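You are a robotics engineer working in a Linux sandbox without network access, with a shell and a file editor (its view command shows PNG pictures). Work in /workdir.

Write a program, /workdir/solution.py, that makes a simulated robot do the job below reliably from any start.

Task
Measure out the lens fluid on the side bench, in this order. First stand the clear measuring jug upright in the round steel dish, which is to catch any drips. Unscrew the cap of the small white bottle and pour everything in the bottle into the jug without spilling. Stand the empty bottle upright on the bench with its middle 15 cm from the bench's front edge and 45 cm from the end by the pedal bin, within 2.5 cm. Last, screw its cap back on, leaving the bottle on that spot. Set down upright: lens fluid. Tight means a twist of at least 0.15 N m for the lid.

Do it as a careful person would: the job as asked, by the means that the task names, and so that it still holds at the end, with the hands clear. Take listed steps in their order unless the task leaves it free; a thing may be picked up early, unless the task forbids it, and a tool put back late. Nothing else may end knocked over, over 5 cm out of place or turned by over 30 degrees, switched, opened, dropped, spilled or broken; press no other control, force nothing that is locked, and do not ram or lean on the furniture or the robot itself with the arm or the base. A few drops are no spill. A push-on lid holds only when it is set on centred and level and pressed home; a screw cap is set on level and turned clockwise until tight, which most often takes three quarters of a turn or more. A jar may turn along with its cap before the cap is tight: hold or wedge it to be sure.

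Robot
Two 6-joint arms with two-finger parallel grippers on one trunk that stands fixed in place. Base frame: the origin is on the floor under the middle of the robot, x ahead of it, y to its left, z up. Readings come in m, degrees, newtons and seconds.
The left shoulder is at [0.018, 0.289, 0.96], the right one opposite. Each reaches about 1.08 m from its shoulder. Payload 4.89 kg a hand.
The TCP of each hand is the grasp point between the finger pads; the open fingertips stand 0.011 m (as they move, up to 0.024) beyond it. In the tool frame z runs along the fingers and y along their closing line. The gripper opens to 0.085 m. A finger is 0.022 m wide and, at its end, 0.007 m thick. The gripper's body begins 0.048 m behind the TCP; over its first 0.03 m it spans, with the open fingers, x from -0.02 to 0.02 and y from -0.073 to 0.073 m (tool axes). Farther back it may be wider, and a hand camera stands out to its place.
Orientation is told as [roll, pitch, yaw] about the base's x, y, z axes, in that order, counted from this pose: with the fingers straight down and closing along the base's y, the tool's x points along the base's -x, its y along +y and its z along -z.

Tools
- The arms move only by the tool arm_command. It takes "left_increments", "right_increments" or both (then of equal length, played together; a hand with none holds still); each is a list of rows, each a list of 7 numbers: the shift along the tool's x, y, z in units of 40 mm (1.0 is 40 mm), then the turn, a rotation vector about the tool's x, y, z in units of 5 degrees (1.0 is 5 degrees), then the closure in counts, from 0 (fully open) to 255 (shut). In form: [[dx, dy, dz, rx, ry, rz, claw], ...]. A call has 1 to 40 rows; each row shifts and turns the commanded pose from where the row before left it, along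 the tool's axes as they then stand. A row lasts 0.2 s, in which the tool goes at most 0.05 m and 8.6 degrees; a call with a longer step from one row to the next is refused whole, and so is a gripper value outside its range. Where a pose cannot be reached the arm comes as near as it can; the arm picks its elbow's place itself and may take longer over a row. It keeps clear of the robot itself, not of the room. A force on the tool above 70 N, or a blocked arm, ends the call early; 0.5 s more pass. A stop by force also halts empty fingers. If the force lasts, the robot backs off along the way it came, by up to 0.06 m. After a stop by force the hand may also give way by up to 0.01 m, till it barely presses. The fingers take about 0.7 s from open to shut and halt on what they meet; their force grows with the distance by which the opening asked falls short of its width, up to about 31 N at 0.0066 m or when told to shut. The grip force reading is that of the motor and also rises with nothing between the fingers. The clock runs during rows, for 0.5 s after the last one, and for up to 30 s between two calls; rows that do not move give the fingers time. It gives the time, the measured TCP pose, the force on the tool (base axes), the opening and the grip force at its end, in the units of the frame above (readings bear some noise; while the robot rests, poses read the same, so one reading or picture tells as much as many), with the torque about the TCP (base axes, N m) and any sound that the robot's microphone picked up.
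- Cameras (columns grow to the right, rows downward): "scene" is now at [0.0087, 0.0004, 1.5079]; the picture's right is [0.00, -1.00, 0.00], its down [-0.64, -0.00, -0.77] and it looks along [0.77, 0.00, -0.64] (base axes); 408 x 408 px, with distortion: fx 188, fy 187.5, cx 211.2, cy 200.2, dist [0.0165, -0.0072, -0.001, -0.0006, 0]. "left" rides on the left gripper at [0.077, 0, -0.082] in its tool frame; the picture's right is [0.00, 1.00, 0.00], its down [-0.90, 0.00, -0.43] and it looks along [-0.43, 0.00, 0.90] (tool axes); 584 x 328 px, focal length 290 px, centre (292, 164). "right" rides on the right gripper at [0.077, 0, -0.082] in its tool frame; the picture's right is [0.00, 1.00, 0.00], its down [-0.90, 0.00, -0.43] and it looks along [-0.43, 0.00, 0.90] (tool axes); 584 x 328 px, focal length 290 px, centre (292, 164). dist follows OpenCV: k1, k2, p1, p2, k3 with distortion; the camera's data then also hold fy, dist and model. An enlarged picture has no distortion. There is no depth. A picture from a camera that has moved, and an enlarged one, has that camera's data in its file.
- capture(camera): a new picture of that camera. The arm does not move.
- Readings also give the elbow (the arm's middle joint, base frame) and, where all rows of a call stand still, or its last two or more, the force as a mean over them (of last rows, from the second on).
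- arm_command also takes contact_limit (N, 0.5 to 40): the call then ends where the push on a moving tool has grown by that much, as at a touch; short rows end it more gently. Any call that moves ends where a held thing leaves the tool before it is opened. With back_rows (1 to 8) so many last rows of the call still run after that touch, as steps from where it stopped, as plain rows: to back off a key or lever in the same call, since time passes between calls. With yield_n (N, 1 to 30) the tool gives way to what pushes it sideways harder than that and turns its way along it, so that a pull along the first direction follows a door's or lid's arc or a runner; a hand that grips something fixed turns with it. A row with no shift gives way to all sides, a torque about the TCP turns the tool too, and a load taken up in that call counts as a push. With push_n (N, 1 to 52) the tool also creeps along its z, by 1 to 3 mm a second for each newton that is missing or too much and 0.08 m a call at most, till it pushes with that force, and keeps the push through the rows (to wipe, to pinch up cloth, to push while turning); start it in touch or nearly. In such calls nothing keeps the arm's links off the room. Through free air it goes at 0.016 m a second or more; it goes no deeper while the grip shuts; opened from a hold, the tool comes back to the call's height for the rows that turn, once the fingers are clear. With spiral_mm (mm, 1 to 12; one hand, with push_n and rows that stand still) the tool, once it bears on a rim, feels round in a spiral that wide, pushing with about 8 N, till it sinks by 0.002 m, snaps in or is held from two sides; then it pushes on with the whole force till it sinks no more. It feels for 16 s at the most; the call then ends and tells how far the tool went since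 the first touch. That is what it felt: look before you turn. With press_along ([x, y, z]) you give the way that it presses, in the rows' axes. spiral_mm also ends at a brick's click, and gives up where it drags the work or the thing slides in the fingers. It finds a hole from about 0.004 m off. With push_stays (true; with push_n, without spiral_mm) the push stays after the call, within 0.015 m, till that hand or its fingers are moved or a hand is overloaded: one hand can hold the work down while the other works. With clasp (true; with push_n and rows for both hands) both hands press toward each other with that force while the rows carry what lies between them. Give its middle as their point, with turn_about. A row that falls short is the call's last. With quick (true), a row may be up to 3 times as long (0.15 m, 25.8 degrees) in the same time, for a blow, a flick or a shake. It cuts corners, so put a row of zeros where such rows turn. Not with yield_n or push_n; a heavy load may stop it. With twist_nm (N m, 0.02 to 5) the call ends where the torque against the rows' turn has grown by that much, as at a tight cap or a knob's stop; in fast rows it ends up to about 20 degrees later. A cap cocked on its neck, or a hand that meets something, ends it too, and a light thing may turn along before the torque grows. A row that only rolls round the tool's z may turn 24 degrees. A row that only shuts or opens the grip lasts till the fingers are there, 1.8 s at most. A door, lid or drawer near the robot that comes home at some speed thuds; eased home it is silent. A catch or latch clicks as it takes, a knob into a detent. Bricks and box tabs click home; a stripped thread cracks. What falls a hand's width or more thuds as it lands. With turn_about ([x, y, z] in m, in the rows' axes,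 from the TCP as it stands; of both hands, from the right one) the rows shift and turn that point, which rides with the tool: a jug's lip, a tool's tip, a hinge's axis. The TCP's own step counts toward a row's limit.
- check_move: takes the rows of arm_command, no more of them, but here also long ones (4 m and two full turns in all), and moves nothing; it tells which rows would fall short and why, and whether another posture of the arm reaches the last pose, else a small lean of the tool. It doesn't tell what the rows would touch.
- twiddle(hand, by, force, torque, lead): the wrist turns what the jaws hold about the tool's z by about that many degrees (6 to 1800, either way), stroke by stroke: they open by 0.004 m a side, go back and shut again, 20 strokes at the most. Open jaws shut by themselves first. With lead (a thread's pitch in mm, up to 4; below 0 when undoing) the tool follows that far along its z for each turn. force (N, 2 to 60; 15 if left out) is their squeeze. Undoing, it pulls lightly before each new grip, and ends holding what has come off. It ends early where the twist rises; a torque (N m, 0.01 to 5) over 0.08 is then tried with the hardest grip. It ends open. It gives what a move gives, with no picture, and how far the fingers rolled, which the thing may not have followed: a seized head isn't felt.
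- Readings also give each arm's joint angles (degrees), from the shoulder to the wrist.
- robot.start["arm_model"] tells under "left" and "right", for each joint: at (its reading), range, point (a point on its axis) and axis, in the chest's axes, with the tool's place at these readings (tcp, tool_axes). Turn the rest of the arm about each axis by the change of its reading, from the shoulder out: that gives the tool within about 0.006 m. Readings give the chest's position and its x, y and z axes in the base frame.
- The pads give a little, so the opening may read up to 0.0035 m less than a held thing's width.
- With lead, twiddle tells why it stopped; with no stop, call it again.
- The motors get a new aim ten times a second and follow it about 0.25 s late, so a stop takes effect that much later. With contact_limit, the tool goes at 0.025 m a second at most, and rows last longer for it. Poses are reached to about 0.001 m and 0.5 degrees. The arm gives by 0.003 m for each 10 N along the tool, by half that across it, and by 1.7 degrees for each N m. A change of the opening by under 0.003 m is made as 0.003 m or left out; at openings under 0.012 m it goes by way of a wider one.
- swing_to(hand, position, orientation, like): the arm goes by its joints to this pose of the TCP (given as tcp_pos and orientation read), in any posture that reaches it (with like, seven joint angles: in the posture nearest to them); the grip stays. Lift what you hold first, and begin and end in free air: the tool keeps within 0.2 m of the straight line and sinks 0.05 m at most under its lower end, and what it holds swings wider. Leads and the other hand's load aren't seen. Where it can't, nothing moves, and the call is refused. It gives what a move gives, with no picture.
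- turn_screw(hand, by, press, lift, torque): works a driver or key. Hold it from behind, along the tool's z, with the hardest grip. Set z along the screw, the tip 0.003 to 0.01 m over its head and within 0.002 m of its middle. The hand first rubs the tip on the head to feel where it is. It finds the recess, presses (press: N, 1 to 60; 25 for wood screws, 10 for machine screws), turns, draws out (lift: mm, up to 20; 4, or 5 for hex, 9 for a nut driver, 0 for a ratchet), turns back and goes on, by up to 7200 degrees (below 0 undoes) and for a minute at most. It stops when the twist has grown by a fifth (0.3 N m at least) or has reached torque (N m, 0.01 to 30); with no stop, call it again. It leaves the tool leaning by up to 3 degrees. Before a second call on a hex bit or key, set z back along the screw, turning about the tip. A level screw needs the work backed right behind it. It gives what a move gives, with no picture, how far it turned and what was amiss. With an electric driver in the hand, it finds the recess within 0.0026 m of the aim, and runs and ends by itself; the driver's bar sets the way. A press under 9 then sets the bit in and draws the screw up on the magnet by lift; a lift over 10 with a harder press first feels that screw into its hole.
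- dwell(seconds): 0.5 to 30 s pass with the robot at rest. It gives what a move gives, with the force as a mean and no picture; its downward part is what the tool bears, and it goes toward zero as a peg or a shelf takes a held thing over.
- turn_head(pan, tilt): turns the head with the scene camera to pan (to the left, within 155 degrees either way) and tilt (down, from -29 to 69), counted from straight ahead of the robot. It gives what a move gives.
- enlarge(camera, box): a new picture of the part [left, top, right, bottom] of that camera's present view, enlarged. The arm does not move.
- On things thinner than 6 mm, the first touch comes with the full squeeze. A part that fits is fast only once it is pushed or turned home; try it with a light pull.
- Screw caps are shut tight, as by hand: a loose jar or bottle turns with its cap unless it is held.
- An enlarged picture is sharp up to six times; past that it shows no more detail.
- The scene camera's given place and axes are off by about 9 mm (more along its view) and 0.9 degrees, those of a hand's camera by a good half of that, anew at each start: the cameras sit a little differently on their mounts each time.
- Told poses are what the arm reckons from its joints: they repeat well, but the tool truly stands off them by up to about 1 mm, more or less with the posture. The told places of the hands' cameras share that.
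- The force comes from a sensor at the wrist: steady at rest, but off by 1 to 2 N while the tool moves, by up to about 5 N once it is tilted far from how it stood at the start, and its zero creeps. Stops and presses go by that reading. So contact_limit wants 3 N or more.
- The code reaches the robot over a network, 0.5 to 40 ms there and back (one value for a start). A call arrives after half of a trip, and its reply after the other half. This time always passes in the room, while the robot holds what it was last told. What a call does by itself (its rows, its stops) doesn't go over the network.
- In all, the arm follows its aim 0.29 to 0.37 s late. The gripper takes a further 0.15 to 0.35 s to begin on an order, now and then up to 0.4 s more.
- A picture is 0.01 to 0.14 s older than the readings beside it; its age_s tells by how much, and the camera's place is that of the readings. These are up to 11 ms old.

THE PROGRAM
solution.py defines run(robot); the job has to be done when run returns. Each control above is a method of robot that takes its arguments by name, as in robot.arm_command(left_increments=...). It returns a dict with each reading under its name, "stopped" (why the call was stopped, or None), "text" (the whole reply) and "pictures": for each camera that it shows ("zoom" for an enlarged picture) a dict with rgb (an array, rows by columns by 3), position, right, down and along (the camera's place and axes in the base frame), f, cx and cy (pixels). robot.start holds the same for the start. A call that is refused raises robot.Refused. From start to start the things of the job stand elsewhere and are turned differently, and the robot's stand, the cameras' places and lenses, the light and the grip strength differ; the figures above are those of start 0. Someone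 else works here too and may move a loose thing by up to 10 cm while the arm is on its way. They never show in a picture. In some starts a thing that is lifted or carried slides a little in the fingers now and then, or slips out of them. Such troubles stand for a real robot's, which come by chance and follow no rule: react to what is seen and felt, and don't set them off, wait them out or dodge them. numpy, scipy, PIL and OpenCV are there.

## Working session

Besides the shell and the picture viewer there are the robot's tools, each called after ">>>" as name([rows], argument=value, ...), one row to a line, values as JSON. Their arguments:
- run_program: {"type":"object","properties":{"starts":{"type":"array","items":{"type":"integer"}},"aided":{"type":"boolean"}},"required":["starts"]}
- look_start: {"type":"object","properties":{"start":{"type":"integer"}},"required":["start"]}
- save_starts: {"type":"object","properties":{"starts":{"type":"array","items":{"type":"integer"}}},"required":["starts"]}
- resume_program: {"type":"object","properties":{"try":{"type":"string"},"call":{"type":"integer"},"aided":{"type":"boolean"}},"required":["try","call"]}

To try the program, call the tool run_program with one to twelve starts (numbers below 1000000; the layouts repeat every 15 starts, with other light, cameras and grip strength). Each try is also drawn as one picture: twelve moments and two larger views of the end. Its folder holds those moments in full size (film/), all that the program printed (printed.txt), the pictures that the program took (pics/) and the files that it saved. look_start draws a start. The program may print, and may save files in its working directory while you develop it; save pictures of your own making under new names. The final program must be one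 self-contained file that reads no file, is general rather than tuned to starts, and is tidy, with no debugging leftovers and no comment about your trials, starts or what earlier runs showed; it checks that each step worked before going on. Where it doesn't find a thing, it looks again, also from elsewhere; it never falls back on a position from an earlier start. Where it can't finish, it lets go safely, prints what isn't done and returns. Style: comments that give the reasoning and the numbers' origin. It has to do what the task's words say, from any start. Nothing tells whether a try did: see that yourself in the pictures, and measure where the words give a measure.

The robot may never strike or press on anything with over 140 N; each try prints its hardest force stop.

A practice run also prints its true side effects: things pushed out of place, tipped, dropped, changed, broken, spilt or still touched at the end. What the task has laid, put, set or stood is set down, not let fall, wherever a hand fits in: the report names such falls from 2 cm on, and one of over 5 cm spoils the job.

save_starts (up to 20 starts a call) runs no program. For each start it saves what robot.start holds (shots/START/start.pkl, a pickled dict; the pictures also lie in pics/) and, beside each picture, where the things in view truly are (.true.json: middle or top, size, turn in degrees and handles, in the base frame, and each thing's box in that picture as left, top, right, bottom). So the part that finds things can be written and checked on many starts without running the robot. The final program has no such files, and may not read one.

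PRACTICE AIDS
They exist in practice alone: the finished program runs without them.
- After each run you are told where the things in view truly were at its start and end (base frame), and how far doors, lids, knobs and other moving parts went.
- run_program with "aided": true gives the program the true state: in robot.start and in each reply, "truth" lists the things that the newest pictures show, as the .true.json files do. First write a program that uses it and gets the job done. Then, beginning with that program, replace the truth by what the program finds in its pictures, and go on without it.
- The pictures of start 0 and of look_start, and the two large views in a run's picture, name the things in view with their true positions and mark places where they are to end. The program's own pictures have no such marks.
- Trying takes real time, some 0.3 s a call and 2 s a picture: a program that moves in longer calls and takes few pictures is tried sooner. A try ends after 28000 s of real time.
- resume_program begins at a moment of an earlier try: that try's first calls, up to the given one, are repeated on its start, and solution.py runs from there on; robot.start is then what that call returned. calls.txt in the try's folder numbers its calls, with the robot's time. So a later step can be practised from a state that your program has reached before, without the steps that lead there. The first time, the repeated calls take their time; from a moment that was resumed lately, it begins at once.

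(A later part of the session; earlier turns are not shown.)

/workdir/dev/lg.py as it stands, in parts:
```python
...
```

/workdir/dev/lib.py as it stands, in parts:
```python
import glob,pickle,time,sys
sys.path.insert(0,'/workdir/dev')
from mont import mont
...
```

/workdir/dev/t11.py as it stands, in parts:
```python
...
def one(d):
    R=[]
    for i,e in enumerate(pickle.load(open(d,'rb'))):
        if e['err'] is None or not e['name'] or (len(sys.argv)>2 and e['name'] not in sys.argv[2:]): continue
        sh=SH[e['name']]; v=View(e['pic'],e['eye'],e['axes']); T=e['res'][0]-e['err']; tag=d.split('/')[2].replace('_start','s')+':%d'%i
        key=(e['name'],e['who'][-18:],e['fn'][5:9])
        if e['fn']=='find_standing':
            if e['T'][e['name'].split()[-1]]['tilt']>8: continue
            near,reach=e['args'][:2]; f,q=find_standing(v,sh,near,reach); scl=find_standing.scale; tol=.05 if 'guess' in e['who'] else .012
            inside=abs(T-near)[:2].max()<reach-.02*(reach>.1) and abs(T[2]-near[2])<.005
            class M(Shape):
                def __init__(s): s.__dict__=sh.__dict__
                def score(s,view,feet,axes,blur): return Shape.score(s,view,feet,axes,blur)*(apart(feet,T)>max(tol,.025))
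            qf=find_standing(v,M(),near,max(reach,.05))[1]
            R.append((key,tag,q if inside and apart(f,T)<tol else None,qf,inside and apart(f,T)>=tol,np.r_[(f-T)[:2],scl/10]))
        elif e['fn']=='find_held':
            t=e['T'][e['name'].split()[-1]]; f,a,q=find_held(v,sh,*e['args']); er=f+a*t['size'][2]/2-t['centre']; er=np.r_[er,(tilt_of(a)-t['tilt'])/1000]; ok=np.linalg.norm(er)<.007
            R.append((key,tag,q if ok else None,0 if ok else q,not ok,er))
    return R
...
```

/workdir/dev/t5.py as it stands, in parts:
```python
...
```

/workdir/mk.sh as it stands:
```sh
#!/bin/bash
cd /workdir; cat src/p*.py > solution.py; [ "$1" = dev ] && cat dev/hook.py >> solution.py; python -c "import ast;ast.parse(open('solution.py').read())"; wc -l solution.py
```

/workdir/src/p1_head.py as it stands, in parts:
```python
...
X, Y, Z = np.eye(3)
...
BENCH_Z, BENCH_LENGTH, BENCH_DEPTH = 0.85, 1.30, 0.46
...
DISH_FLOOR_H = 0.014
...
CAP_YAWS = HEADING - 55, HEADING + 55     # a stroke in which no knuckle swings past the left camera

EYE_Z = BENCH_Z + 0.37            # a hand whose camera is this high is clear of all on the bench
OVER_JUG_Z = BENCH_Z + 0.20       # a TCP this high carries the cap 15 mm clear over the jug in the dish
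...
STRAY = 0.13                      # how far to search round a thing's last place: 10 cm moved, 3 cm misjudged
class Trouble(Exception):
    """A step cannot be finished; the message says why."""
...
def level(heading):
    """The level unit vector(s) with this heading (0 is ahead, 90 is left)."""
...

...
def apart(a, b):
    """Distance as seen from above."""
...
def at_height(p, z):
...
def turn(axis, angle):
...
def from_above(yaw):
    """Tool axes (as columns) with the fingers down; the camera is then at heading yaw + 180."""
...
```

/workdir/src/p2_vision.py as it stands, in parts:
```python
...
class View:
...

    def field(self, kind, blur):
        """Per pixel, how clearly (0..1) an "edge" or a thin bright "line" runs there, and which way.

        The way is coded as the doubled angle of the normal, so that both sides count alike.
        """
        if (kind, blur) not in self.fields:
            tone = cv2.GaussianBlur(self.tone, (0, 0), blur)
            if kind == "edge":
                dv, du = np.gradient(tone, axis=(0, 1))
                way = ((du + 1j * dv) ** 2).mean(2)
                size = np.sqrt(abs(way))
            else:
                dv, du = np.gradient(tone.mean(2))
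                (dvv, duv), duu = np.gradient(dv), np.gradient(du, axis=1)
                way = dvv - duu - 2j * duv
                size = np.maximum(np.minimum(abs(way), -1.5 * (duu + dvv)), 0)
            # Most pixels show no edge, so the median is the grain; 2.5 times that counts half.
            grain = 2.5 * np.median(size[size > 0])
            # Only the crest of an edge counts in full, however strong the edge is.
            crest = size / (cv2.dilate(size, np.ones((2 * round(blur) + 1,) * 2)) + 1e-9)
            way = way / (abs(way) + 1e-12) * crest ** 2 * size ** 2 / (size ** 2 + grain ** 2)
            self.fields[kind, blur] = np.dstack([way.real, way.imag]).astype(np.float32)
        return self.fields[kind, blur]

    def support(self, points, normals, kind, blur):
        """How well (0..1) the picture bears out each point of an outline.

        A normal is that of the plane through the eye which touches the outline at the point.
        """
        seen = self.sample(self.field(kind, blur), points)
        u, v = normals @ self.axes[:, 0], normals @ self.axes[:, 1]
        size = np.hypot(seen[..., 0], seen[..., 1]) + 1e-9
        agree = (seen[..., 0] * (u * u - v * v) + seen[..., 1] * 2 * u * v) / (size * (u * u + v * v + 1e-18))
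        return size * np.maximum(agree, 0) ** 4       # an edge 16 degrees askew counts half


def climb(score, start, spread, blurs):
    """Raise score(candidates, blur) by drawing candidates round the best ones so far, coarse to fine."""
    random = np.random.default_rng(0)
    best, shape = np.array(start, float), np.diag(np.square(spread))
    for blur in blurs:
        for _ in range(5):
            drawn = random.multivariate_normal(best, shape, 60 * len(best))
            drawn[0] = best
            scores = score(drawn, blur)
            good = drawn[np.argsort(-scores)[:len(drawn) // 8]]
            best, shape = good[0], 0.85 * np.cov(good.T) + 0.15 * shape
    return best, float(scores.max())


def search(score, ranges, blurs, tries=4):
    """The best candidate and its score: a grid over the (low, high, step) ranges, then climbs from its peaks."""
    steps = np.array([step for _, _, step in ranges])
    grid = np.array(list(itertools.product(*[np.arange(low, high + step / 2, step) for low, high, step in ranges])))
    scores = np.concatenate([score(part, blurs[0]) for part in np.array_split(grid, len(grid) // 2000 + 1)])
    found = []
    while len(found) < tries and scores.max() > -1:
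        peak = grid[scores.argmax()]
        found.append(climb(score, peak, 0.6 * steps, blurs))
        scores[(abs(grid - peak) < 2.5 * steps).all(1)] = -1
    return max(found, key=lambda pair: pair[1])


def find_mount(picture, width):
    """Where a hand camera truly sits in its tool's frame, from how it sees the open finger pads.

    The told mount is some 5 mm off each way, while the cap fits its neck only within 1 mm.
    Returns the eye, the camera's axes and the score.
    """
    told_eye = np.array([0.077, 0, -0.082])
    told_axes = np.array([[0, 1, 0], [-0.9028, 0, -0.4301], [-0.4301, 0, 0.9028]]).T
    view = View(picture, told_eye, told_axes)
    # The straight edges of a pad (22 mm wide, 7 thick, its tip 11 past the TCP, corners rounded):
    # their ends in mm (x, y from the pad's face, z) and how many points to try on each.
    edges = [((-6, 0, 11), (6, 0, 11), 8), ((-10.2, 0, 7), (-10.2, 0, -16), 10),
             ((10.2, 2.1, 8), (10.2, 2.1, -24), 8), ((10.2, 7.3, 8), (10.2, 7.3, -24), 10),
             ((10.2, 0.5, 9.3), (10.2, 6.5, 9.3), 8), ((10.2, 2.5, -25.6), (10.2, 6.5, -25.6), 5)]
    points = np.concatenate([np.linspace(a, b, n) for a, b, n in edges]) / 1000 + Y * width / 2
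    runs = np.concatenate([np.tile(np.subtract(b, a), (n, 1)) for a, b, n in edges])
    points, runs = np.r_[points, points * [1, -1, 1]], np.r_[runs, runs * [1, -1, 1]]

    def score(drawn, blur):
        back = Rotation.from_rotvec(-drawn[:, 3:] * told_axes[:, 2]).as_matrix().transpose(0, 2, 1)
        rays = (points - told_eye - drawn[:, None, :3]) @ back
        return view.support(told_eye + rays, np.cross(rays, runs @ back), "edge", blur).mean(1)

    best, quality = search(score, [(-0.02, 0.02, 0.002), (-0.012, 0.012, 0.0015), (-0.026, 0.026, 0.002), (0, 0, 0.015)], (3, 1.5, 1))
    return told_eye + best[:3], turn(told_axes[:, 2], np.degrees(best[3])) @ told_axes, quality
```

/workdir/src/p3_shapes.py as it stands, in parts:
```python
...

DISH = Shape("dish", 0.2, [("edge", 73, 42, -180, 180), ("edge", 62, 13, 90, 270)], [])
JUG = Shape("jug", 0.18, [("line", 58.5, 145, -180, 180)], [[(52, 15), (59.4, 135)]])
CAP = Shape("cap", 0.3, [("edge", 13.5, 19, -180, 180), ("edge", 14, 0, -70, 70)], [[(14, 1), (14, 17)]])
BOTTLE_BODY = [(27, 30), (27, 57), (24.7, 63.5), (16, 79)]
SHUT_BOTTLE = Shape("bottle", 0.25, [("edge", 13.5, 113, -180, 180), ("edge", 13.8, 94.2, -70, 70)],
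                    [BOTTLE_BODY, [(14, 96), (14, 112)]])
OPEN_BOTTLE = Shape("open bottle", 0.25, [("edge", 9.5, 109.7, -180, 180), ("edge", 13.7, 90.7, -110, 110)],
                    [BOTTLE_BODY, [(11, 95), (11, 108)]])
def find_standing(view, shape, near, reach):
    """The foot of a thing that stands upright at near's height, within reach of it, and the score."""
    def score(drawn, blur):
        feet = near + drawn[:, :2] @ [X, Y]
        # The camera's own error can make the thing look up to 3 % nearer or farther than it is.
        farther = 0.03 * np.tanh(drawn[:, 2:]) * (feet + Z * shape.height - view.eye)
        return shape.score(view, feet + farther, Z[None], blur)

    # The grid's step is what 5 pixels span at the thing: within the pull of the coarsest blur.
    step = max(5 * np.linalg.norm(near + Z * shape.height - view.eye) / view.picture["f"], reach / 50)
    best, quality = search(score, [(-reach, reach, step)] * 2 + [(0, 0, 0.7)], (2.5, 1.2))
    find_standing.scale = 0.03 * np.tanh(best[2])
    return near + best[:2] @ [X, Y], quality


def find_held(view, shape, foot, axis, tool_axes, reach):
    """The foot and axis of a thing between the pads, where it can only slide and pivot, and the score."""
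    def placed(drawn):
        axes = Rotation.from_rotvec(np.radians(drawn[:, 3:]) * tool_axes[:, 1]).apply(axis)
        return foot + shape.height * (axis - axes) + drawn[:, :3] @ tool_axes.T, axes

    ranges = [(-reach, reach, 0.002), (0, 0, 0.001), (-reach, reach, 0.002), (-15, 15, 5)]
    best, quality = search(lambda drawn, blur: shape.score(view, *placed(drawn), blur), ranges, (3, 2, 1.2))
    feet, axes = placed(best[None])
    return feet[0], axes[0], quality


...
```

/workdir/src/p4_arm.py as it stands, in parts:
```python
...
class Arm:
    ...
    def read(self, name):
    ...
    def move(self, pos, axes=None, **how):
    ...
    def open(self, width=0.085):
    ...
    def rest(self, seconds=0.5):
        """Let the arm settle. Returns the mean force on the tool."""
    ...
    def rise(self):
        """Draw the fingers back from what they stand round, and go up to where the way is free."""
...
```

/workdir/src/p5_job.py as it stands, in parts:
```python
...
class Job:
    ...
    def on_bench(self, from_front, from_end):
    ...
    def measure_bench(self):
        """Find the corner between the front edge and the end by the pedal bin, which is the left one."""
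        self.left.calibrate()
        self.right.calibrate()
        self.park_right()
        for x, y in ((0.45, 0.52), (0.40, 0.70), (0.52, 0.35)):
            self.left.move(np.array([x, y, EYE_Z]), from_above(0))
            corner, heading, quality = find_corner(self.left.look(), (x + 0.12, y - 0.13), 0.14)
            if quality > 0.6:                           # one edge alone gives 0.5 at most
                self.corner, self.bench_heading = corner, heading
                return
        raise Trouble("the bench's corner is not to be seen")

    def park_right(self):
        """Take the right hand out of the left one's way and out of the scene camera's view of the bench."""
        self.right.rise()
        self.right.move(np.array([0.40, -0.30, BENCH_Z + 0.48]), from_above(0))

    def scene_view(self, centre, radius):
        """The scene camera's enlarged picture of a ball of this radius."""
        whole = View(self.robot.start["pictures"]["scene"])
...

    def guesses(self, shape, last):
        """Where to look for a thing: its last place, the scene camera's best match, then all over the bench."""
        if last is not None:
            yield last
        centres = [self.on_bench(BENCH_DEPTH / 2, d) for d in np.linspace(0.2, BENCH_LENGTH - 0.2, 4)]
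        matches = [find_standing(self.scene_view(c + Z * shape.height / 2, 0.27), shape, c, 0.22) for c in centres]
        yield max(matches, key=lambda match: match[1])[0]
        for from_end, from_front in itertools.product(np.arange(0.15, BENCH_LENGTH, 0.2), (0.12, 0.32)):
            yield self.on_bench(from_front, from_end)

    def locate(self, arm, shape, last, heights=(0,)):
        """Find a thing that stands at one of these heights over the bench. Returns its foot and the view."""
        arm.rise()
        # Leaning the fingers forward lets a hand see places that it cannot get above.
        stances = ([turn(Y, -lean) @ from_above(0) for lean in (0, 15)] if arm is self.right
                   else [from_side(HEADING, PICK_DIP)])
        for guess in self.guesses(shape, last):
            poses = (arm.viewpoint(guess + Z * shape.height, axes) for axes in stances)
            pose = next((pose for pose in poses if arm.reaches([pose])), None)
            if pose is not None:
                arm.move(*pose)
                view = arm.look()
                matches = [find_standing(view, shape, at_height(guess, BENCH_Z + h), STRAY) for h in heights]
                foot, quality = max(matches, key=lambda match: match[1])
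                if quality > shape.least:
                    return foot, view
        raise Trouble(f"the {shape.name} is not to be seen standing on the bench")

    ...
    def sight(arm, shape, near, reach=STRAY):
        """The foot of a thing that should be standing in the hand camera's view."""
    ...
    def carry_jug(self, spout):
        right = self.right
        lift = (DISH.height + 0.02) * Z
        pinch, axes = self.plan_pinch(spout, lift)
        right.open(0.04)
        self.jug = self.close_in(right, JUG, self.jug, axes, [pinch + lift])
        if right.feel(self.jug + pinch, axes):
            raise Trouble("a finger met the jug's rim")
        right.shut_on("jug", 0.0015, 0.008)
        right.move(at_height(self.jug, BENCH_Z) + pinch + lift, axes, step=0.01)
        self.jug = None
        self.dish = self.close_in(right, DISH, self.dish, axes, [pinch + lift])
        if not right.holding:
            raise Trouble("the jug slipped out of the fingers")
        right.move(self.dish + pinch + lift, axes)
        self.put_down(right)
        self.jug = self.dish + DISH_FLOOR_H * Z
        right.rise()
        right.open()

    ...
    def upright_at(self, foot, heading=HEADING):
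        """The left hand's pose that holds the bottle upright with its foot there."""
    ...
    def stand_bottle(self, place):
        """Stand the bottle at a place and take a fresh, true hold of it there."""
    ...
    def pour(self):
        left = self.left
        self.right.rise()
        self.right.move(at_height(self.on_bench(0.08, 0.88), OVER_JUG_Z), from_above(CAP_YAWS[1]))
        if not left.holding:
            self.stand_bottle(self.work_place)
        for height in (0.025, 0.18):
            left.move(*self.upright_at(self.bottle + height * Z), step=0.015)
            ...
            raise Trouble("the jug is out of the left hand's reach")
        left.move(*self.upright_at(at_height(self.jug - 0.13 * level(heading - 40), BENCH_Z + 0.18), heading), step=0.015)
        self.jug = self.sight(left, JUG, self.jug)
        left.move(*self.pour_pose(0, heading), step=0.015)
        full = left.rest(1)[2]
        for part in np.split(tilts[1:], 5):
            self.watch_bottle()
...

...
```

```bash
cd /workdir && python - <<'E'
s=open('src/p2_vision.py').read()
a=s.index('    def field(self'); b=s.index("    def support(")
s=s[:a]+'''    def trace(self, kind):
        """Per pixel, how clearly (0..1) an "edge" or a thin bright "line" runs there, and which way.

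        The way is coded as the doubled angle of the normal, so that both sides count alike.
        """
        tone = cv2.GaussianBlur(self.tone, (0, 0), 1.1)
        if kind == "edge":
            dv, du = np.gradient(tone, axis=(0, 1))
            way = ((du + 1j * dv) ** 2).mean(2)
            size = np.sqrt(abs(way))
        else:
            dv, du = np.gradient(tone.mean(2))
            (dvv, duv), duu = np.gradient(dv), np.gradient(du, axis=1)
            way = dvv - duu - 2j * duv
            size = np.maximum(np.minimum(abs(way), -1.5 * (duu + dvv)), 0)
        # Most pixels show no edge, so the median is the grain; 2.5 times that counts half.
        grain = 2.5 * np.median(size[size > 0])
        # Only the crest of an edge counts in full, however strong the edge is.
        crest = size / (cv2.dilate(size, np.ones((3, 3))) + 1e-9)
        way = way / (abs(way) + 1e-12) * crest ** 2 * size ** 2 / (size ** 2 + grain ** 2)
        return np.dstack([way.real, way.imag]).astype(np.float32)

    def field(self, kind, blur):
        """The trace, smeared over so many pixels that a roughly placed outline still feels it."""
        if (kind, blur) not in self.fields:
            self.fields[kind, blur] = cv2.GaussianBlur(self.field(kind, 0), (0, 0), blur) if blur else self.trace(kind)
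        return self.fields[kind, blur]

'''+s[b:]
s=s.replace("(0, 0, 0.015)], (3, 1.5, 1))","(0, 0, 0.015)], (2.5, 1, 0))").replace("tries=4","tries=8")
open('src/p2_vision.py','w').write(s)
s=open('src/p3_shapes.py').read()
s=s.replace("(2.5, 1.2))","(2, 0))").replace("(3, 2, 1.2))","(3, 1.5, 0))").replace("max(5 * np","max(3.5 * np").replace("what 5 pixels","what 3.5 pixels")
open('src/p3_shapes.py','w').write(s)
E
cd dev; export OMP_NUM_THREADS=1; time python t11.py 014,015 | grep -v pour/s; python t5.py | tail -4
```

```text
bottle /grip_bottle/sight stan 16 true min 0.39 015s1:30 med 0.51 false max 0.20 014s0:30 bad [] [ 0.5 -0.5 -1. ] [1.  0.7 1.1]
bottle etch_bottle/locate stan 8 true min 0.48 015s11:22 med 0.53 false max 0.24 015s14:29 bad [] [ 0.7 -0.2 -2.1] [2.1 1.9 0.8]
bottle ottle/watch_bottle held 30 true min 0.50 015s11:27 med 0.56 false max 0.00 015s8:29 bad [] [ 1.  -0.8  0.4 -0.7] [0.7 0.6 0.4 1.5]
bottle stand_bottle/sight stan 8 true min 0.43 015s12:40 med 0.49 false max 0.17 015s14:38 bad [] [ 0.2 -0.1 -0.9] [0.5 0.7 0.9]
bottle tle/close_in/sight stan 16 true min 0.45 015s14:31 med 0.52 false max 0.25 015s1:24 bad [] [ 0.6 -0.4 -0.6] [1.  0.8 1.2]
bottle tle/locate/guesses stan 11 true min 0.51 015s8:19 med 0.56 false max 0.31 014s0:21 bad [] [-3.2  5.  -0.1] [10.2  7.1  1.9]
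bottle withdraw/locate stan 6 true min 0.48 015s1:48 med 0.52 false max 0.23 015s8:50 bad [] [ 1.2 -0.5 -2.1] [2.2 1.7 0.3]
cap se_bottle/seat_cap held 9 true min 0.43 014s0:51 med 0.68 false max 0.00 015s8:49 bad [] [ 1.   0.5 -1.6  2.1] [0.4 0.4 0.4 0.7]
cap ttle/unscrew/sight stan 9 true min 0.55 014s0:31 med 0.60 false max 0.23 015s12:42 bad [] [-0.4  0.4 -0.8] [0.3 0.8 0.5]
dish jug/close_in/sight stan 8 true min 0.35 015s14:14 med 0.40 false max 0.21 014s0:14 bad [] [ 0.7 -1.  -0. ] [0.8 1.4 1.1]
dish jug/locate/guesses stan 13 true min 0.38 015s2:2 med 0.49 false max 0.40 015s1:2 bad [] [-4.5  4.4 -1.4] [14.8  5.7  1.7]
dish stand_jug/locate stan 22 true min 0.40 015s11:15 med 0.50 false max 0.21 015s12:14 bad [] [ 2.4 -1.1  0.8] [1.4 2.2 0.5]
jug jug/close_in/sight stan 11 true min 0.29 015s7:19 med 0.48 false max 0.19 015s14:19 bad [] [ 0.8 -0.5  0.2] [1.3 0.8 0.3]
jug jug/locate/guesses stan 9 true min 0.30 014s0:8 med 0.45 false max 0.30 015s12:7 bad ['015s2:8'] [-3.6  4.5  1.1] [16.   8.9  1.9]
jug stand_jug/locate stan 19 true min 0.24 015s14:17 med 0.47 false max 0.22 015s2:10 bad [] [ 1.3 -0.8  0. ] [1.9 1.  0.2]
open bottle /grip_bottle/sight stan 7 true min 0.53 015s1:46 med 0.60 false max 0.19 015s1:46 bad [] [ 0.7 -0.6 -1.9] [0.8 0.7 1.1]
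open bottle ottle/watch_bottle held 38 true min 0.54 015s12:56 med 0.63 false max 0.15 015s11:47 bad ['015s11:47'] [ 0.2 -0.3  0.6  0.9] [0.6 0.6 0.4 1. ]
open bottle pour/watch_bottle held 56 true min 0.48 015s12:49 med 0.62 false max 0.00 015s8:41 bad [] [-0.2 -0.2  0.4  0.2] [0.6 0.5 0.6 0.6]
open bottle stand_bottle/sight stan 7 true min 0.52 015s1:45 med 0.56 false max 0.20 015s1:45 bad [] [ 0.8 -0.5 -2.1] [0.6 0.3 0.7]
open bottle ttle/unscrew/sight stan 9 true min 0.51 015s12:43 med 0.57 false max 0.20 015s1:32 bad [] [ 0.5 -0.4 -1.4] [0.9 0.7 0.9]
17  [  2.2  -3.5 -11.9] -0.12 q0.72 [0.4 4.8 1.7] 0.18 q0.73
18  [ 5.2 -0.7  1.6] 0.34 q0.74 [-1.1  0.9 -2.7] -0.11 q0.70
19  [-0.4  0.5  2.9] 0.28 q0.71 [-0.7  0.4  1.5] -0.00 q0.77
0.3352842330932617 [-0.1381  0.2183  0.9639] [3.8162 3.0934 6.2272]
real	2m37.703s
user	4m50.247s
sys	0m0.631s
```

```bash
cd /workdir && python - <<'E'
def sub(f,*pairs):
    s=open(f).read()
    for a,b in pairs:
        assert s.count(a)==1,(f,a,s.count(a)); s=s.replace(a,b)
    open(f,'w').write(s)
open('dev/sub.py','w').write('''def sub(f,*pairs):
    f='/workdir/src/'+f; s=open(f).read()
    for p in pairs:
        assert s.count(p[0])==1,(f,p[0],s.count(p[0]))
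        if len(p)==2: s=s.replace(*p)
        else:
            a=s.index(p[0]); b=s.index(p[1],a) if p[1] else len(s); s=s[:a]+p[2]+s[b:]
    open(f,'w').write(s)
''')
E
python - <<'E'
import sys; sys.path.insert(0,'/workdir/dev')
from sub import sub
sub('p1_head.py',("EYE_Z = BENCH_Z + 0.37 ","EYE_Z = BENCH_Z + 0.34 "))
sub('p3_shapes.py',("        return shape.score(view, feet + farther, Z[None], blur)\n",'''        # Chance matches are rarer in a small patch, so a match right at the expected place counts more.
        expected = 1 + 0.3 * (apart(feet, near) < 0.015)
        return shape.score(view, feet + farther, Z[None], blur) * expected
'''),("    find_standing.scale = 0.03 * np.tanh(best[2])\n",""),('"dish", 0.2','"dish", 0.27'),('"jug", 0.18','"jug", 0.26'),('"bottle", 0.25','"bottle", 0.33'),('"open bottle", 0.25','"open bottle", 0.33'))
sub('p5_job.py',
("            self.left.move(np.array([x, y, EYE_Z]), from_above(0))","            self.left.move(np.array([x, y, BENCH_Z + 0.37]), from_above(0))"),
("                self.corner, self.bench_heading = corner, heading\n","                self.corner, self.bench_heading = corner, heading\n                self.jug, self.dish, self.bottle = self.survey(JUG, DISH, SHUT_BOTTLE)\n"),
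("    def guesses(self","        for from_end, from_front",'''    def survey(self, *shapes):
        """Where on the whole bench each shape fits the scene camera's pictures best; good to about 3 cm."""
        centres = [self.on_bench(BENCH_DEPTH / 2, d) for d in np.linspace(0.2, BENCH_LENGTH - 0.2, 4)]
        views = [self.scene_view(centre + 0.05 * Z, 0.27) for centre in centres]
        return [best_of(find_standing(view, shape, centre, 0.22) for view, centre in zip(views, centres))[0]
                for shape in shapes]

    def guesses(self, shape, last):
        """Where to look for a thing: its last place, the scene camera's best match, then all over the bench."""
        yield last
        if not self.right.holding:
            self.park_right()
        yield from self.survey(shape)
'''),
('''                matches = [find_standing(view, shape, at_height(guess, BENCH_Z + h), STRAY) for h in heights]
                foot, quality = max(matches, key=lambda match: match[1])
''','''                foot, quality = best_of(find_standing(view, shape, at_height(guess, BENCH_Z + h), STRAY) for h in heights)
'''),
('''        self.jug = None
''',''),
('''        self.right.rise()
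        self.right.move(at_height(self.on_bench(0.08, 0.88), OVER_JUG_Z), from_above(CAP_YAWS[1]))
        if not left.holding:
            self.stand_bottle(self.work_place)
''','''        if not left.holding or apart(self.bottle, self.work_place) > 0.02:
            self.stand_bottle(self.work_place)
        self.jug, _ = self.locate(self.right, JUG, self.jug, (DISH_FLOOR_H,))
        # The bottle hides the jug from the left camera, so the right one watches it from 25 cm aside.
        self.right.move(at_height(self.jug + 0.25 * level(-110), EYE_Z - 0.06), turn(Z, 70) @ turn(Y, -30) @ from_above(0))
'''),
('''        left.move(*self.upright_at(at_height(self.jug - 0.13 * level(heading - 40), BENCH_Z + 0.18), heading), step=0.015)
        self.jug = self.sight(left, JUG, self.jug)
''',''),
('''        full = left.rest(1)[2]
''','''        if apart(self.sight(self.right, JUG, self.jug, 0.03), self.jug) > 0.015:
            raise Trouble("the jug has been moved")
        full = left.rest(1)[2]
'''),
)
sub('p2_vision.py',("    return max(found, key=lambda pair: pair[1])\n","    return best_of(found)\n"),("def climb(",'''def best_of(matches):
    """Of matches that each end in their score, the best."""
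    return max(matches, key=lambda match: match[-1])


def climb('''))
E
sed -i 's/scl=find_standing.scale/scl=0/' dev/t11.py; ./mk.sh dev
```

```text
917 solution.py
```

>>> run_program(starts=[16,17,18,20,21,24,25,28,30,31,32,33], aided=true)

```text
start 16: the program ran to its end; ended at 293 s after 252 calls; force stops 0; side effects: none; picture: runs/016_start16/film.png
truly, at the start (base frame, m): measuring jug middle [0.735, -0.37, 0.922], turned 180.0 degrees; steel parts dish middle [0.744, -0.158, 0.871], turned 87.0 degrees; lens fluid bottle middle [0.684, 0.101, 0.905], turned -138.0 degrees; side bench top [0.87, -0.2, 0.85], turned 180.0 degrees
truly, at the end (base frame, m): measuring jug middle [0.73, -0.16, 0.936], turned -178.0 degrees; steel parts dish middle [0.744, -0.158, 0.871], turned 87.0 degrees; lens fluid bottle middle [0.792, 0.004, 0.905], turned -138.0 degrees; side bench top [0.87, -0.2, 0.85], turned 180.0 degrees; lid middle [0.792, 0.004, 0.954], turned -83.0 degrees; clamp bar middle [0.8, 0.2, 0.858], turned -100.0 degrees; felt wax applicator middle [0.95, 0.02, 0.874], turned 180.0 degrees; wire brush middle [0.81, 0.36, 0.87], turned -172.0 degrees; cover plate middle [1.03, 0.15, 0.854], turned -90.0 degrees
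truly, parts that move: degreaser spray trigger turns from 0 (shut) to 20 (open) degrees: -0 at the start, -0 to -0 on the way, -0 at the end
poured: 0.63 N
cap: turned 271 degrees
bottle: 2 mm from its spot

start 17: the program ran to its end; ended at 208 s after 195 calls; force stops 0; side effects: lens fluid/cap on the floor; lens fluid is still touched; picture: runs/016_start17/film.png
truly, at the start (base frame, m): measuring jug middle [0.672, -0.35, 0.922], turned -2.0 degrees; steel parts dish middle [0.881, -0.115, 0.871], turned 74.0 degrees; lens fluid bottle middle [0.846, 0.236, 0.905], turned 128.0 degrees; side bench top [0.82, -0.2, 0.85], turned 180.0 degrees
truly, at the end (base frame, m): measuring jug middle [0.901, -0.121, 0.936], turned -3.0 degrees; steel parts dish middle [0.881, -0.115, 0.871], turned 75.0 degrees; lens fluid bottle middle [0.683, 0.057, 1.084], turned 138.0 degrees; side bench top [0.82, -0.2, 0.85], turned 180.0 degrees; clamp bar middle [0.75, 0.2, 0.858], turned -100.0 degrees; bolt middle [0.885, -0.27, 0.859], turned -175.0 degrees; felt wax applicator middle [0.9, 0.02, 0.874], turned 180.0 degrees; bolt middle [0.915, -0.325, 0.859], turned -158.0 degrees; bolt middle [0.9, -0.38, 0.859], turned 166.0 degrees; setting block middle [1.02, -0.1, 0.862], turned -90.0 degrees; washer middle [1.02, -0.27, 0.851], turned 180.0 degrees; wire brush middle [0.76, 0.36, 0.87], turned -172.0 degrees; degreaser spray trigger middle [0.889, -0.54, 1.03], turned to -0.0 degrees (shut 0.0, open 20.0); washer middle [1.02, -0.32, 0.851], turned 180.0 degrees; cover plate middle [0.98, 0.15, 0.854], turned -90.0 degrees; washer middle [1.02, -0.37, 0.851], turned 180.0 degrees
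truly, parts that move: degreaser spray trigger turns from 0 (shut) to 20 (open) degrees: -0 at the start, -0 to -0 on the way, -0 at the end
pour the fluid into the jug: the jug is not where it was
pour the fluid into the jug: the jug is out of the left hand's reach
pour the fluid into the jug: stopped in row 8 (right hand): the held thing left the tool; the commanded pose is now the measured one
NOT DONE: pour the fluid into the jug; stand the bottle on its spot; screw the cap on; leave the bottle on its spot, with the hands clear

start 18: the program ran to its end; ended at 218 s after 194 calls; force stops 0; side effects: lens fluid is still touched; lens fluid/cap is still touched; picture: runs/016_start18/film.png
truly, at the start (base frame, m): measuring jug middle [0.71, -0.342, 0.922], turned -10.0 degrees; steel parts dish middle [0.846, -0.144, 0.871], turned 84.0 degrees; lens fluid bottle middle [0.655, 0.014, 0.905], turned -78.0 degrees; side bench top [0.82, -0.2, 0.85], turned 180.0 degrees; lid middle [0.655, 0.014, 0.954], turned -78.0 degrees
truly, at the end (base frame, m): measuring jug middle [0.862, -0.149, 0.936], turned -12.0 degrees; steel parts dish middle [0.846, -0.144, 0.871], turned 84.0 degrees; lens fluid bottle middle [0.865, -0.079, 1.078], turned -77.0 degrees; side bench top [0.82, -0.2, 0.85], turned 180.0 degrees; lid middle [0.762, -0.373, 1.116], turned -63.0 degrees; felt wax applicator middle [0.9, 0.02, 0.874], turned 180.0 degrees; degreaser spray trigger middle [0.889, -0.54, 1.03], turned to -0.0 degrees (shut 0.0, open 20.0); setting block middle [1.02, -0.1, 0.862], turned -90.0 degrees; bolt middle [0.885, -0.27, 0.859], turned -175.0 degrees; sponge middle [0.72, -0.52, 0.866]; degreaser spray middle [0.92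, -0.54, 0.962], turned 0.0 degrees; bolt middle [0.9, -0.38, 0.859], turned 166.0 degrees; bolt middle [0.915, -0.325, 0.859], turned -158.0 degrees; washer middle [1.02, -0.27, 0.851], turned 180.0 degrees; tin of guard wax middle [1.1, 0.02, 0.86], turned 180.0 degrees; cover plate middle [0.98, 0.15, 0.854], turned -90.0 degrees
truly, parts that move: degreaser spray trigger turns from 0 (shut) to 20 (open) degrees: -0 at the start, -0 to -0 on the way, -0 at the end
pour the fluid into the jug: the jug is not where it was
pour the fluid into the jug: the jug is not where it was
pour the fluid into the jug: the jug is not where it was
NOT DONE: pour the fluid into the jug; stand the bottle on its spot; screw the cap on; leave the bottle on its spot, with the hands clear

start 20: the program ran to its end; ended at 316 s after 264 calls; force stops 0; side effects: none; picture: runs/016_start20/film.png
truly, at the start (base frame, m): measuring jug middle [0.685, -0.37, 0.922], turned 180.0 degrees; steel parts dish middle [0.69, -0.162, 0.871], turned 160.0 degrees; lens fluid bottle middle [0.642, 0.249, 0.905], turned 169.0 degrees; side bench top [0.82, -0.2, 0.85], turned 180.0 degrees
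truly, at the end (base frame, m): measuring jug middle [0.675, -0.162, 0.936], turned -180.0 degrees; steel parts dish middle [0.69, -0.162, 0.871], turned 160.0 degrees; lens fluid bottle middle [0.731, 0.008, 0.905], turned 168.0 degrees; side bench top [0.82, -0.2, 0.85], turned 180.0 degrees; lid middle [0.731, 0.008, 0.954], turned -130.0 degrees; clamp bar middle [0.75, 0.2, 0.858], turned -100.0 degrees; felt wax applicator middle [0.9, 0.02, 0.874], turned 180.0 degrees; wire brush middle [0.76, 0.36, 0.87], turned -172.0 degrees; cover plate middle [0.98, 0.15, 0.854], turned -90.0 degrees
truly, parts that move: degreaser spray trigger turns from 0 (shut) to 20 (open) degrees: -0 at the start, -0 to -0 on the way, -0 at the end
poured: 0.94 N
cap: turned 269 degrees
bottle: 6 mm from its spot

start 21: the program ran to its end; ended at 317 s after 272 calls; force stops 0; side effects: none; picture: runs/016_start21/film.png
truly, at the start (base frame, m): measuring jug middle [0.685, -0.37, 0.922], turned 180.0 degrees; steel parts dish middle [0.716, -0.174, 0.871], turned 33.0 degrees; lens fluid bottle middle [0.707, -0.014, 0.905], turned 163.0 degrees; side bench top [0.82, -0.2, 0.85], turned 180.0 degrees; lid middle [0.707, -0.014, 0.954], turned 163.0 degrees
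truly, at the end (base frame, m): measuring jug middle [0.704, -0.174, 0.936], turned 180.0 degrees; steel parts dish middle [0.716, -0.174, 0.871], turned 33.0 degrees; lens fluid bottle middle [0.734, -0.003, 0.905], turned 169.0 degrees; lid middle [0.734, -0.003, 0.954], turned -135.0 degrees; clamp bar middle [0.75, 0.2, 0.858], turned -100.0 degrees; felt wax applicator middle [0.9, 0.02, 0.874], turned 180.0 degrees; wire brush middle [0.76, 0.36, 0.87], turned -172.0 degrees
truly, parts that move: degreaser spray trigger turns from 0 (shut) to 20 (open) degrees: -0 at the start, -0 to -0 on the way, -0 at the end
poured: 0.88 N
cap: turned 272 degrees
bottle: 2 mm from its spot

start 24: the program ran to its end; ended at 331 s after 280 calls; force stops 0; side effects: none; picture: runs/016_start24/film.png
truly, at the start (base frame, m): measuring jug middle [0.729, -0.378, 0.922], turned 9.0 degrees; steel parts dish middle [0.84, -0.14, 0.871], turned 84.0 degrees; lens fluid bottle middle [0.75, 0.055, 0.905], turned -24.0 degrees; side bench top [0.82, -0.2, 0.85], turned -180.0 degrees
truly, at the end (base frame, m): measuring jug middle [0.852, -0.148, 0.936], turned -35.0 degrees; steel parts dish middle [0.84, -0.14, 0.871], turned 84.0 degrees; lens fluid bottle middle [0.74, -0.001, 0.905], turned -19.0 degrees; side bench top [0.82, -0.2, 0.85], turned -180.0 degrees; lid middle [0.74, -0.001, 0.954], turned 37.0 degrees; clamp bar middle [0.75, 0.2, 0.858], turned -100.0 degrees; felt wax applicator middle [0.9, 0.02, 0.874], turned -180.0 degrees; wire brush middle [0.76, 0.36, 0.87], turned -172.0 degrees
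truly, parts that move: degreaser spray trigger turns from 0 (shut) to 20 (open) degrees: -0 at the start, -0 to -0 on the way, -0 at the end
stand the jug in the dish: stopped in row 5 (right hand): the held thing left the tool; the commanded pose is now the measured one
poured: 0.52 N
cap: turned 272 degrees
bottle: 2 mm from its spot

start 25: the program ran to its end; ended at 312 s after 260 calls; force stops 0; side effects: none; picture: runs/016_start25/film.png
truly, at the start (base frame, m): measuring jug middle [0.794, -0.365, 0.922], turned 3.0 degrees; steel parts dish middle [0.8, -0.147, 0.871], turned 168.0 degrees; lens fluid bottle middle [0.697, 0.198, 0.905], turned 50.0 degrees; side bench top [0.87, -0.2, 0.85], turned -180.0 degrees; lid middle [0.697, 0.198, 0.954], turned 50.0 degrees
truly, at the end (base frame, m): measuring jug middle [0.813, -0.145, 0.936], turned 0.0 degrees; steel parts dish middle [0.8, -0.147, 0.871], turned 168.0 degrees; lens fluid bottle middle [0.784, -0.003, 0.905], turned 49.0 degrees; side bench top [0.87, -0.2, 0.85], turned -180.0 degrees; lid middle [0.784, -0.003, 0.954], turned 108.0 degrees; clamp bar middle [0.8, 0.2, 0.858], turned -100.0 degrees; felt wax applicator middle [0.95, 0.02, 0.874], turned -180.0 degrees; wire brush middle [0.81, 0.36, 0.87], turned -172.0 degrees
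truly, parts that move: degreaser spray trigger turns from 0 (shut) to 20 (open) degrees: -0 at the start, -0 to -0 on the way, -0 at the end
poured: 1.39 N
cap: turned 272 degrees
bottle: 3 mm from its spot

start 28: the program ran to its end; ended at 301 s after 256 calls; force stops 0; side effects: none; picture: runs/016_start28/film.png
truly, at the start (base frame, m): measuring jug middle [0.635, -0.37, 0.922], turned 180.0 degrees; steel parts dish middle [0.635, -0.161, 0.871], turned -28.0 degrees; lens fluid bottle middle [0.565, 0.066, 0.905], turned -9.0 degrees; side bench top [0.77, -0.2, 0.85], turned -180.0 degrees; lid middle [0.565, 0.066, 0.954], turned -9.0 degrees
truly, at the end (base frame, m): measuring jug middle [0.623, -0.159, 0.936], turned -179.0 degrees; steel parts dish middle [0.635, -0.161, 0.871], turned -28.0 degrees; lens fluid bottle middle [0.684, -0.002, 0.905], turned -10.0 degrees; side bench top [0.77, -0.2, 0.85], turned -180.0 degrees; lid middle [0.684, -0.002, 0.954], turned 50.0 degrees; clamp bar middle [0.7, 0.2, 0.858], turned -100.0 degrees; felt wax applicator middle [0.85, 0.02, 0.874], turned -180.0 degrees; wire brush middle [0.71, 0.36, 0.87], turned -172.0 degrees
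truly, parts that move: degreaser spray trigger turns from 0 (shut) to 20 (open) degrees: -0 at the start, -0 to -0 on the way, -0 at the end
poured: 1.39 N
cap: turned 272 degrees
bottle: 2 mm from its spot

start 30: the program ran to its end; ended at 292 s after 251 calls; force stops 0; side effects: none; picture: runs/016_start30/film.png
truly, at the start (base frame, m): measuring jug middle [0.685, -0.37, 0.922], turned 180.0 degrees; steel parts dish middle [0.818, -0.135, 0.871], turned -79.0 degrees; lens fluid bottle middle [0.625, 0.095, 0.905], turned 119.0 degrees; side bench top [0.82, -0.2, 0.85], turned 180.0 degrees; lid middle [0.625, 0.095, 0.954], turned 119.0 degrees
truly, at the end (base frame, m): measuring jug middle [0.804, -0.135, 0.936], turned -180.0 degrees; steel parts dish middle [0.818, -0.135, 0.871], turned -79.0 degrees; lens fluid bottle middle [0.737, 0.001, 0.905], turned 118.0 degrees; side bench top [0.82, -0.2, 0.85], turned 180.0 degrees; lid middle [0.737, 0.001, 0.954], turned 177.0 degrees; clamp bar middle [0.75, 0.2, 0.858], turned -100.0 degrees; felt wax applicator middle [0.9, 0.02, 0.874], turned 180.0 degrees; wire brush middle [0.76, 0.36, 0.87], turned -172.0 degrees
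truly, parts that move: degreaser spray trigger turns from 0 (shut) to 20 (open) degrees: -0 at the start, -0 to -0 on the way, -0 at the end
poured: 0.97 N
cap: turned 272 degrees
bottle: 3 mm from its spot

start 31: the program ran to its end; ended at 311 s after 266 calls; force stops 0; side effects: lens fluid/cap on the floor; lens fluid is still touched; picture: runs/016_start31/film.png
truly, at the start (base frame, m): measuring jug middle [0.735, -0.37, 0.922], turned 180.0 degrees; steel parts dish middle [0.744, -0.158, 0.871], turned 87.0 degrees; lens fluid bottle middle [0.684, 0.101, 0.905], turned -138.0 degrees; side bench top [0.87, -0.2, 0.85], turned 180.0 degrees
truly, at the end (base frame, m): measuring jug middle [0.728, -0.159, 0.936], turned -176.0 degrees; steel parts dish middle [0.744, -0.158, 0.871], turned 87.0 degrees; lens fluid bottle middle [0.792, 0.003, 0.906], turned -130.0 degrees; side bench top [0.87, -0.2, 0.85], turned 180.0 degrees; felt wax applicator middle [0.95, 0.02, 0.874], turned 180.0 degrees; clamp bar middle [0.8, 0.2, 0.858], turned -100.0 degrees; cover plate middle [1.03, 0.15, 0.854], turned -90.0 degrees; setting block middle [1.07, -0.1, 0.862], turned -90.0 degrees; bolt middle [0.935, -0.27, 0.859], turned -175.0 degrees; wire brush middle [0.81, 0.36, 0.87], turned -172.0 degrees; tin of guard wax middle [1.15, 0.02, 0.86], turned 180.0 degrees; bolt middle [0.965, -0.325, 0.859], turned -158.0 degrees; washer middle [1.07, -0.27, 0.851], turned 180.0 degrees; sanding block middle [1.05, 0.33, 0.865], turned -160.0 degrees; bolt middle [0.95, -0.38, 0.859], turned 166.0 degrees; washer middle [1.07, -0.32, 0.851], turned 180.0 degrees
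truly, parts that move: degreaser spray trigger turns from 0 (shut) to 20 (open) degrees: -0 at the start, -0 to -0 on the way, -0 at the end
pour the fluid into the jug: stopped in row 11 (right hand): the held thing left the tool; the commanded pose is now the measured one
poured: 0.54 N
screw the cap on: the cap does not go over the neck
screw the cap on: the cap does not go over the neck
screw the cap on: the cap does not go over the neck
NOT DONE: screw the cap on; leave the bottle on its spot, with the hands clear

start 32: the program ran to its end; ended at 241 s after 257 calls; force stops 0; side effects: jug tipped; lens fluid is still touched; lens fluid/cap is still touched; picture: runs/016_start32/film.png
truly, at the start (base frame, m): measuring jug middle [0.672, -0.35, 0.922], turned -2.0 degrees; steel parts dish middle [0.881, -0.115, 0.871], turned 74.0 degrees; lens fluid bottle middle [0.846, 0.236, 0.905], turned 128.0 degrees; side bench top [0.82, -0.2, 0.85], turned 180.0 degrees
truly, at the end (base frame, m): measuring jug middle [0.893, -0.08, 0.927], turned 42.0 degrees; steel parts dish middle [0.881, -0.115, 0.871], turned 74.0 degrees; lens fluid bottle middle [0.677, 0.063, 1.078], turned 104.0 degrees; side bench top [0.82, -0.2, 0.85], turned 180.0 degrees; lid middle [0.857, -0.697, 1.111], turned 70.0 degrees; degreaser spray trigger middle [0.889, -0.54, 1.03], turned to -0.0 degrees (shut 0.0, open 20.0); rubber stamp middle [0.815, -0.73, 0.889], turned -96.0 degrees; degreaser spray middle [0.92, -0.54, 0.962], turned 0.0 degrees; clamp bar middle [0.75, 0.2, 0.858], turned -100.0 degrees; ink pad middle [0.915, -0.745, 0.858], turned 180.0 degrees; felt wax applicator middle [0.9, 0.02, 0.874], turned 180.0 degrees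; safety goggles middle [1.07, -0.7, 0.887], turned -90.0 degrees; index card middle [0.72, -0.72, 0.851], turned -90.0 degrees; sponge middle [0.72, -0.52, 0.866]; wire brush middle [0.76, 0.36, 0.87], turned -172.0 degrees; cover plate middle [0.98, 0.15, 0.854], turned -90.0 degrees
truly, parts that move: degreaser spray trigger turns from 0 (shut) to 20 (open) degrees: -0 at the start, -0 to -0 on the way, -0 at the end
pour the fluid into the jug: the jug is not where it was
pour the fluid into the jug: the jug is out of the left hand's reach
pour the fluid into the jug: the jug is not to be seen standing on the bench
NOT DONE: pour the fluid into the jug; stand the bottle on its spot; screw the cap on; leave the bottle on its spot, with the hands clear

start 33: the program ran to its end; ended at 310 s after 256 calls; force stops 0; side effects: none; picture: runs/016_start33/film.png
truly, at the start (base frame, m): measuring jug middle [0.71, -0.342, 0.922], turned -10.0 degrees; steel parts dish middle [0.846, -0.144, 0.871], turned 84.0 degrees; lens fluid bottle middle [0.655, 0.014, 0.905], turned -78.0 degrees; side bench top [0.82, -0.2, 0.85], turned 180.0 degrees; lid middle [0.655, 0.014, 0.954], turned -78.0 degrees
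truly, at the end (base frame, m): measuring jug middle [0.863, -0.15, 0.936], turned -12.0 degrees; steel parts dish middle [0.846, -0.144, 0.871], turned 84.0 degrees; lens fluid bottle middle [0.734, -0.007, 0.905], turned -78.0 degrees; side bench top [0.82, -0.2, 0.85], turned 180.0 degrees; lid middle [0.734, -0.007, 0.954], turned -19.0 degrees; clamp bar middle [0.75, 0.2, 0.858], turned -100.0 degrees; felt wax applicator middle [0.9, 0.02, 0.874], turned 180.0 degrees; wire brush middle [0.76, 0.36, 0.87], turned -172.0 degrees
truly, parts that move: degreaser spray trigger turns from 0 (shut) to 20 (open) degrees: -0 at the start, -0 to -0 on the way, -0 at the end
poured: 0.91 N
cap: turned 271 degrees
bottle: 2 mm from its spot
```

```bash
cd /workdir; cat > dev/tg.sh <<'E'
#!/bin/bash
# tg.sh run side grep-args...
r=$1; s=$2; shift; shift
grep -E "$@" /workdir/runs/${r/s/_start}/trace.txt | if [ $s = R ]; then sed -E 's/ L \[[^R]*R / /'; elif [ $s = L ]; then sed -E 's/ R \[[^]]*\][^]]*\] [-0-9.]*//'; else cat; fi | sed -E 's/find_//; s/^( *#[0-9]+ )?([a-z_]+\/)?([a-z_]+\/[a-z_]+)/\1\3/; s/; the commanded.*//; s/stopped in //; s/the force on the tool changed.*/touch/' | cut -c1-${W:-190}
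E
chmod +x dev/tg.sh; for s in 17 31 24; do echo == $s; dev/tg.sh 016s$s R -B4 "left the tool"; done; echo == 32; W=230 dev/tg.sh 016s32 B -m22 "pour" | grep -v dwell
```

```text
== 17
pour left hand would fall short: row 2, 3, 4, 5 (row 2: joint 3 at its end (1 is at the shoulder); short by 0.005 m and 0.0 degrees; another posture of the arm reaches the last pose)
pour left hand would fall short: row 3, 4, 5, 6, 7, 8 (row 3: joint 3 at its end (1 is at the shoulder); short by 0.005 m and 6.0 degrees; another posture of the arm reaches the last pose)
pour left hand would fall short: row 2, 3, 4, 5, 6 (row 2: joint 3 at its end (1 is at the shoulder); short by 0.023 m and 1.0 degrees; another posture of the arm reaches the last pose)
pour/locate right hand would fall short: row 2 (row 2: joint 3 at its end (1 is at the shoulder); short by 0.033 m and 10.0 degrees; no clear posture reaches the last pose from here; it does
pour/locate arm_c 208.2 [0.8153, -0.1929, 1.132] 21.2 0.0 [0.0, 0.8, 0.5] -0.05  row 8 (right hand): the held thing left the tool
== 31
   #36 unscrew/sight standing open bottle q 0.78 [0.7297 0.0642 0.85  ] err [0.7 0.2 0. ] 
pour/locate arm_c 162.9 [0.7358, -0.1571, 1.1001] 0.4 0.0273 [0.6, 0.4, 0.0] 0.0  | cap [0.738, -0.157, 1.085] y180.0 t0 
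pour/locate dwell 163.9 [0.7362, -0.1572, 1.1003] 0.4 0.0273 [0.5, 0.3, 0.2] -0.02  
   #37 pour/locate standing jug q 0.53 [ 0.7412 -0.1583  0.864 ] err [ 0.3 -0.2  0.5] 
pour arm_c 166.8 [0.6591, -0.3829, 1.1294] 66.6 0.0 [-0.6, 0.6, 0.0] -0.12  row 11 (right hand): the held thing left the tool
== 24
   #17 close_in/sight standing jug q 0.60 [ 0.7157 -0.3794  0.85  ] err [-0.5  0.7  0.5] 
stand_jug/carry_jug arm_c 29.9 [0.6848, -0.4279, 0.9851] -33.1 0.0403 [-0.2, 0.1, 0.0] -0.01  
stand_jug/carry_jug arm_c 31.8 [0.6848, -0.4279, 0.9849] -33.1 0.0048 [-1.0, 0.0, 0.7] 0.01  | jug [0.731, -0.38, 0.923] y7.0 t0 
stand_jug/carry_jug arm_c 33.9 [0.684, -0.427, 1.0464] -33.1 0.0048 [-0.7, -0.7, -2.2] -0.01  | jug [0.731, -0.379, 0.984] y7.0 t1 
carry_jug/close_in arm_c 35.2 [0.7207, -0.3588, 1.0477] -33.2 0.0 [-0.5, -0.1, 0.1] 0.0  | jug [0.786, -0.377, 0.923] y-32.0 t2 row 5 (right hand): the held thing left the tool
== 32
pour/locate right hand would fall short: row 2 (row 2: joint 3 at its end (1 is at the shoulder); short by 0.069 m and 8.0 degrees; no clear posture reaches the last pose from here; it does with the tool turned by [21.0, -21.0, 0.
pour/locate arm_c 165.0 L [0.6781, 0.0637, 0.8954] 0.0526 [-2.0, 1.6, 1.0] R [0.8285, -0.1212, 1.1267] -0.2 0.0277 [-0.6, 1.0, 0.8] -0.04  | cap [0.834, -0.121, 1.112] y69.0 t15 
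   #36 pour/locate standing jug q 0.48 [ 0.8833 -0.1196  0.864 ] err [-1.8 -0.3  0.5] 
pour arm_c 169.2 L [0.6782, 0.0637, 0.8954] 0.0526 [-1.1, 2.1, 1.7] R [0.7974, -0.3552, 1.1304] 69.6 0.0277 [1.4, -1.8, -0.6] 0.12  | cap [0.8, -0.347, 1.117] y141.0 t30 
pour arm_c 170.2 L [0.6779, 0.0638, 0.92] 0.0526 [-0.7, 2.0, 0.4] R [0.7975, -0.3549, 1.1301] 69.5 0.0277 [1.8, -1.3, -0.6] 0.14  | bottle [0.681, 0.062, 0.929] y129.0 t0 
   #37 pour/watch_bottle held open bottle q 0.65 [0.6818 0.0624 0.8754] err [0.1 0.8 1.4] tilt 0.8/0
pour arm_c 175.0 L [0.6784, 0.064, 1.0746] 0.0526 [-1.1, 1.7, 0.0] R [0.7975, -0.3549, 1.1301] 69.5 0.0277 [1.7, -1.4, -0.4] 0.12  | bottle [0.681, 0.062, 1.084] y129.0 t0 
   #38 pour/watch_bottle held open bottle q 0.63 [0.682  0.0625 1.0299] err [0.7 0.9 0.9] tilt 0.5/0
pour arm_c 181.0 L [0.8983, -0.049, 1.0677] 0.0526 [-1.7, 1.4, 0.5] R [0.7973, -0.3549, 1.1303] 69.5 0.0277 [1.0, -1.2, 0.3] 0.08  | bottle [0.901, -0.051, 1.077] y129.0 t1 
   #39 pour/sight standing jug q 0.20 [ 0.8872 -0.1104  0.864 ] err [2.1 8.9 0.5] 
pour/locate right hand would fall short: row 2 (row 2: joint 3 at its end (1 is at the shoulder); short by 0.031 m and 10.0 degrees; no clear posture reaches the last pose from here; it does with the tool turned by [21.0, -21.0, 0
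pour/locate arm_c 185.2 L [0.8983, -0.049, 1.0675] 0.0526 [-1.7, 1.8, 0.4] R [0.829, -0.1203, 1.1244] 0.4 0.0277 [0.2, 0.7, 0.6] -0.03  | cap [0.834, -0.121, 1.109] y69.0 t15 
   #40 pour/locate standing jug q 0.36 [ 0.8835 -0.1195  0.864 ] err [-1.6 -0.2  0.5] 
pour arm_c 189.3 L [0.8984, -0.0492, 1.0675] 0.0526 [-0.9, 1.6, 0.0] R [0.796, -0.3549, 1.1303] 69.5 0.0277 [2.3, -1.9, -0.3] 0.18  | cap [0.799, -0.347, 1.117] y141.0 t30 
pour arm_c 194.0 L [0.6781, 0.0623, 0.9207] 0.053 [-1.1, 2.2, 0.6] R [0.797, -0.3548, 1.13] 69.5 0.0277 [2.6, -1.7, 0.2] 0.2  | jug [0.893, -0.08, 0.927] y42.0 t69 | bottle [0.678, 0.061, 0.933] y129.0 t8 
   #41 pour/watch_bottle held open bottle q 0.55 [0.6871 0.0594 0.8797] err [1.4 1.8 1.1] tilt 8.8/8
```

```bash
cd /workdir/dev; python lg.py 3 0.9 016s17:pour/sight 016s32:pour/sight 016s30:pour/sight
```

```text
(no output)
```

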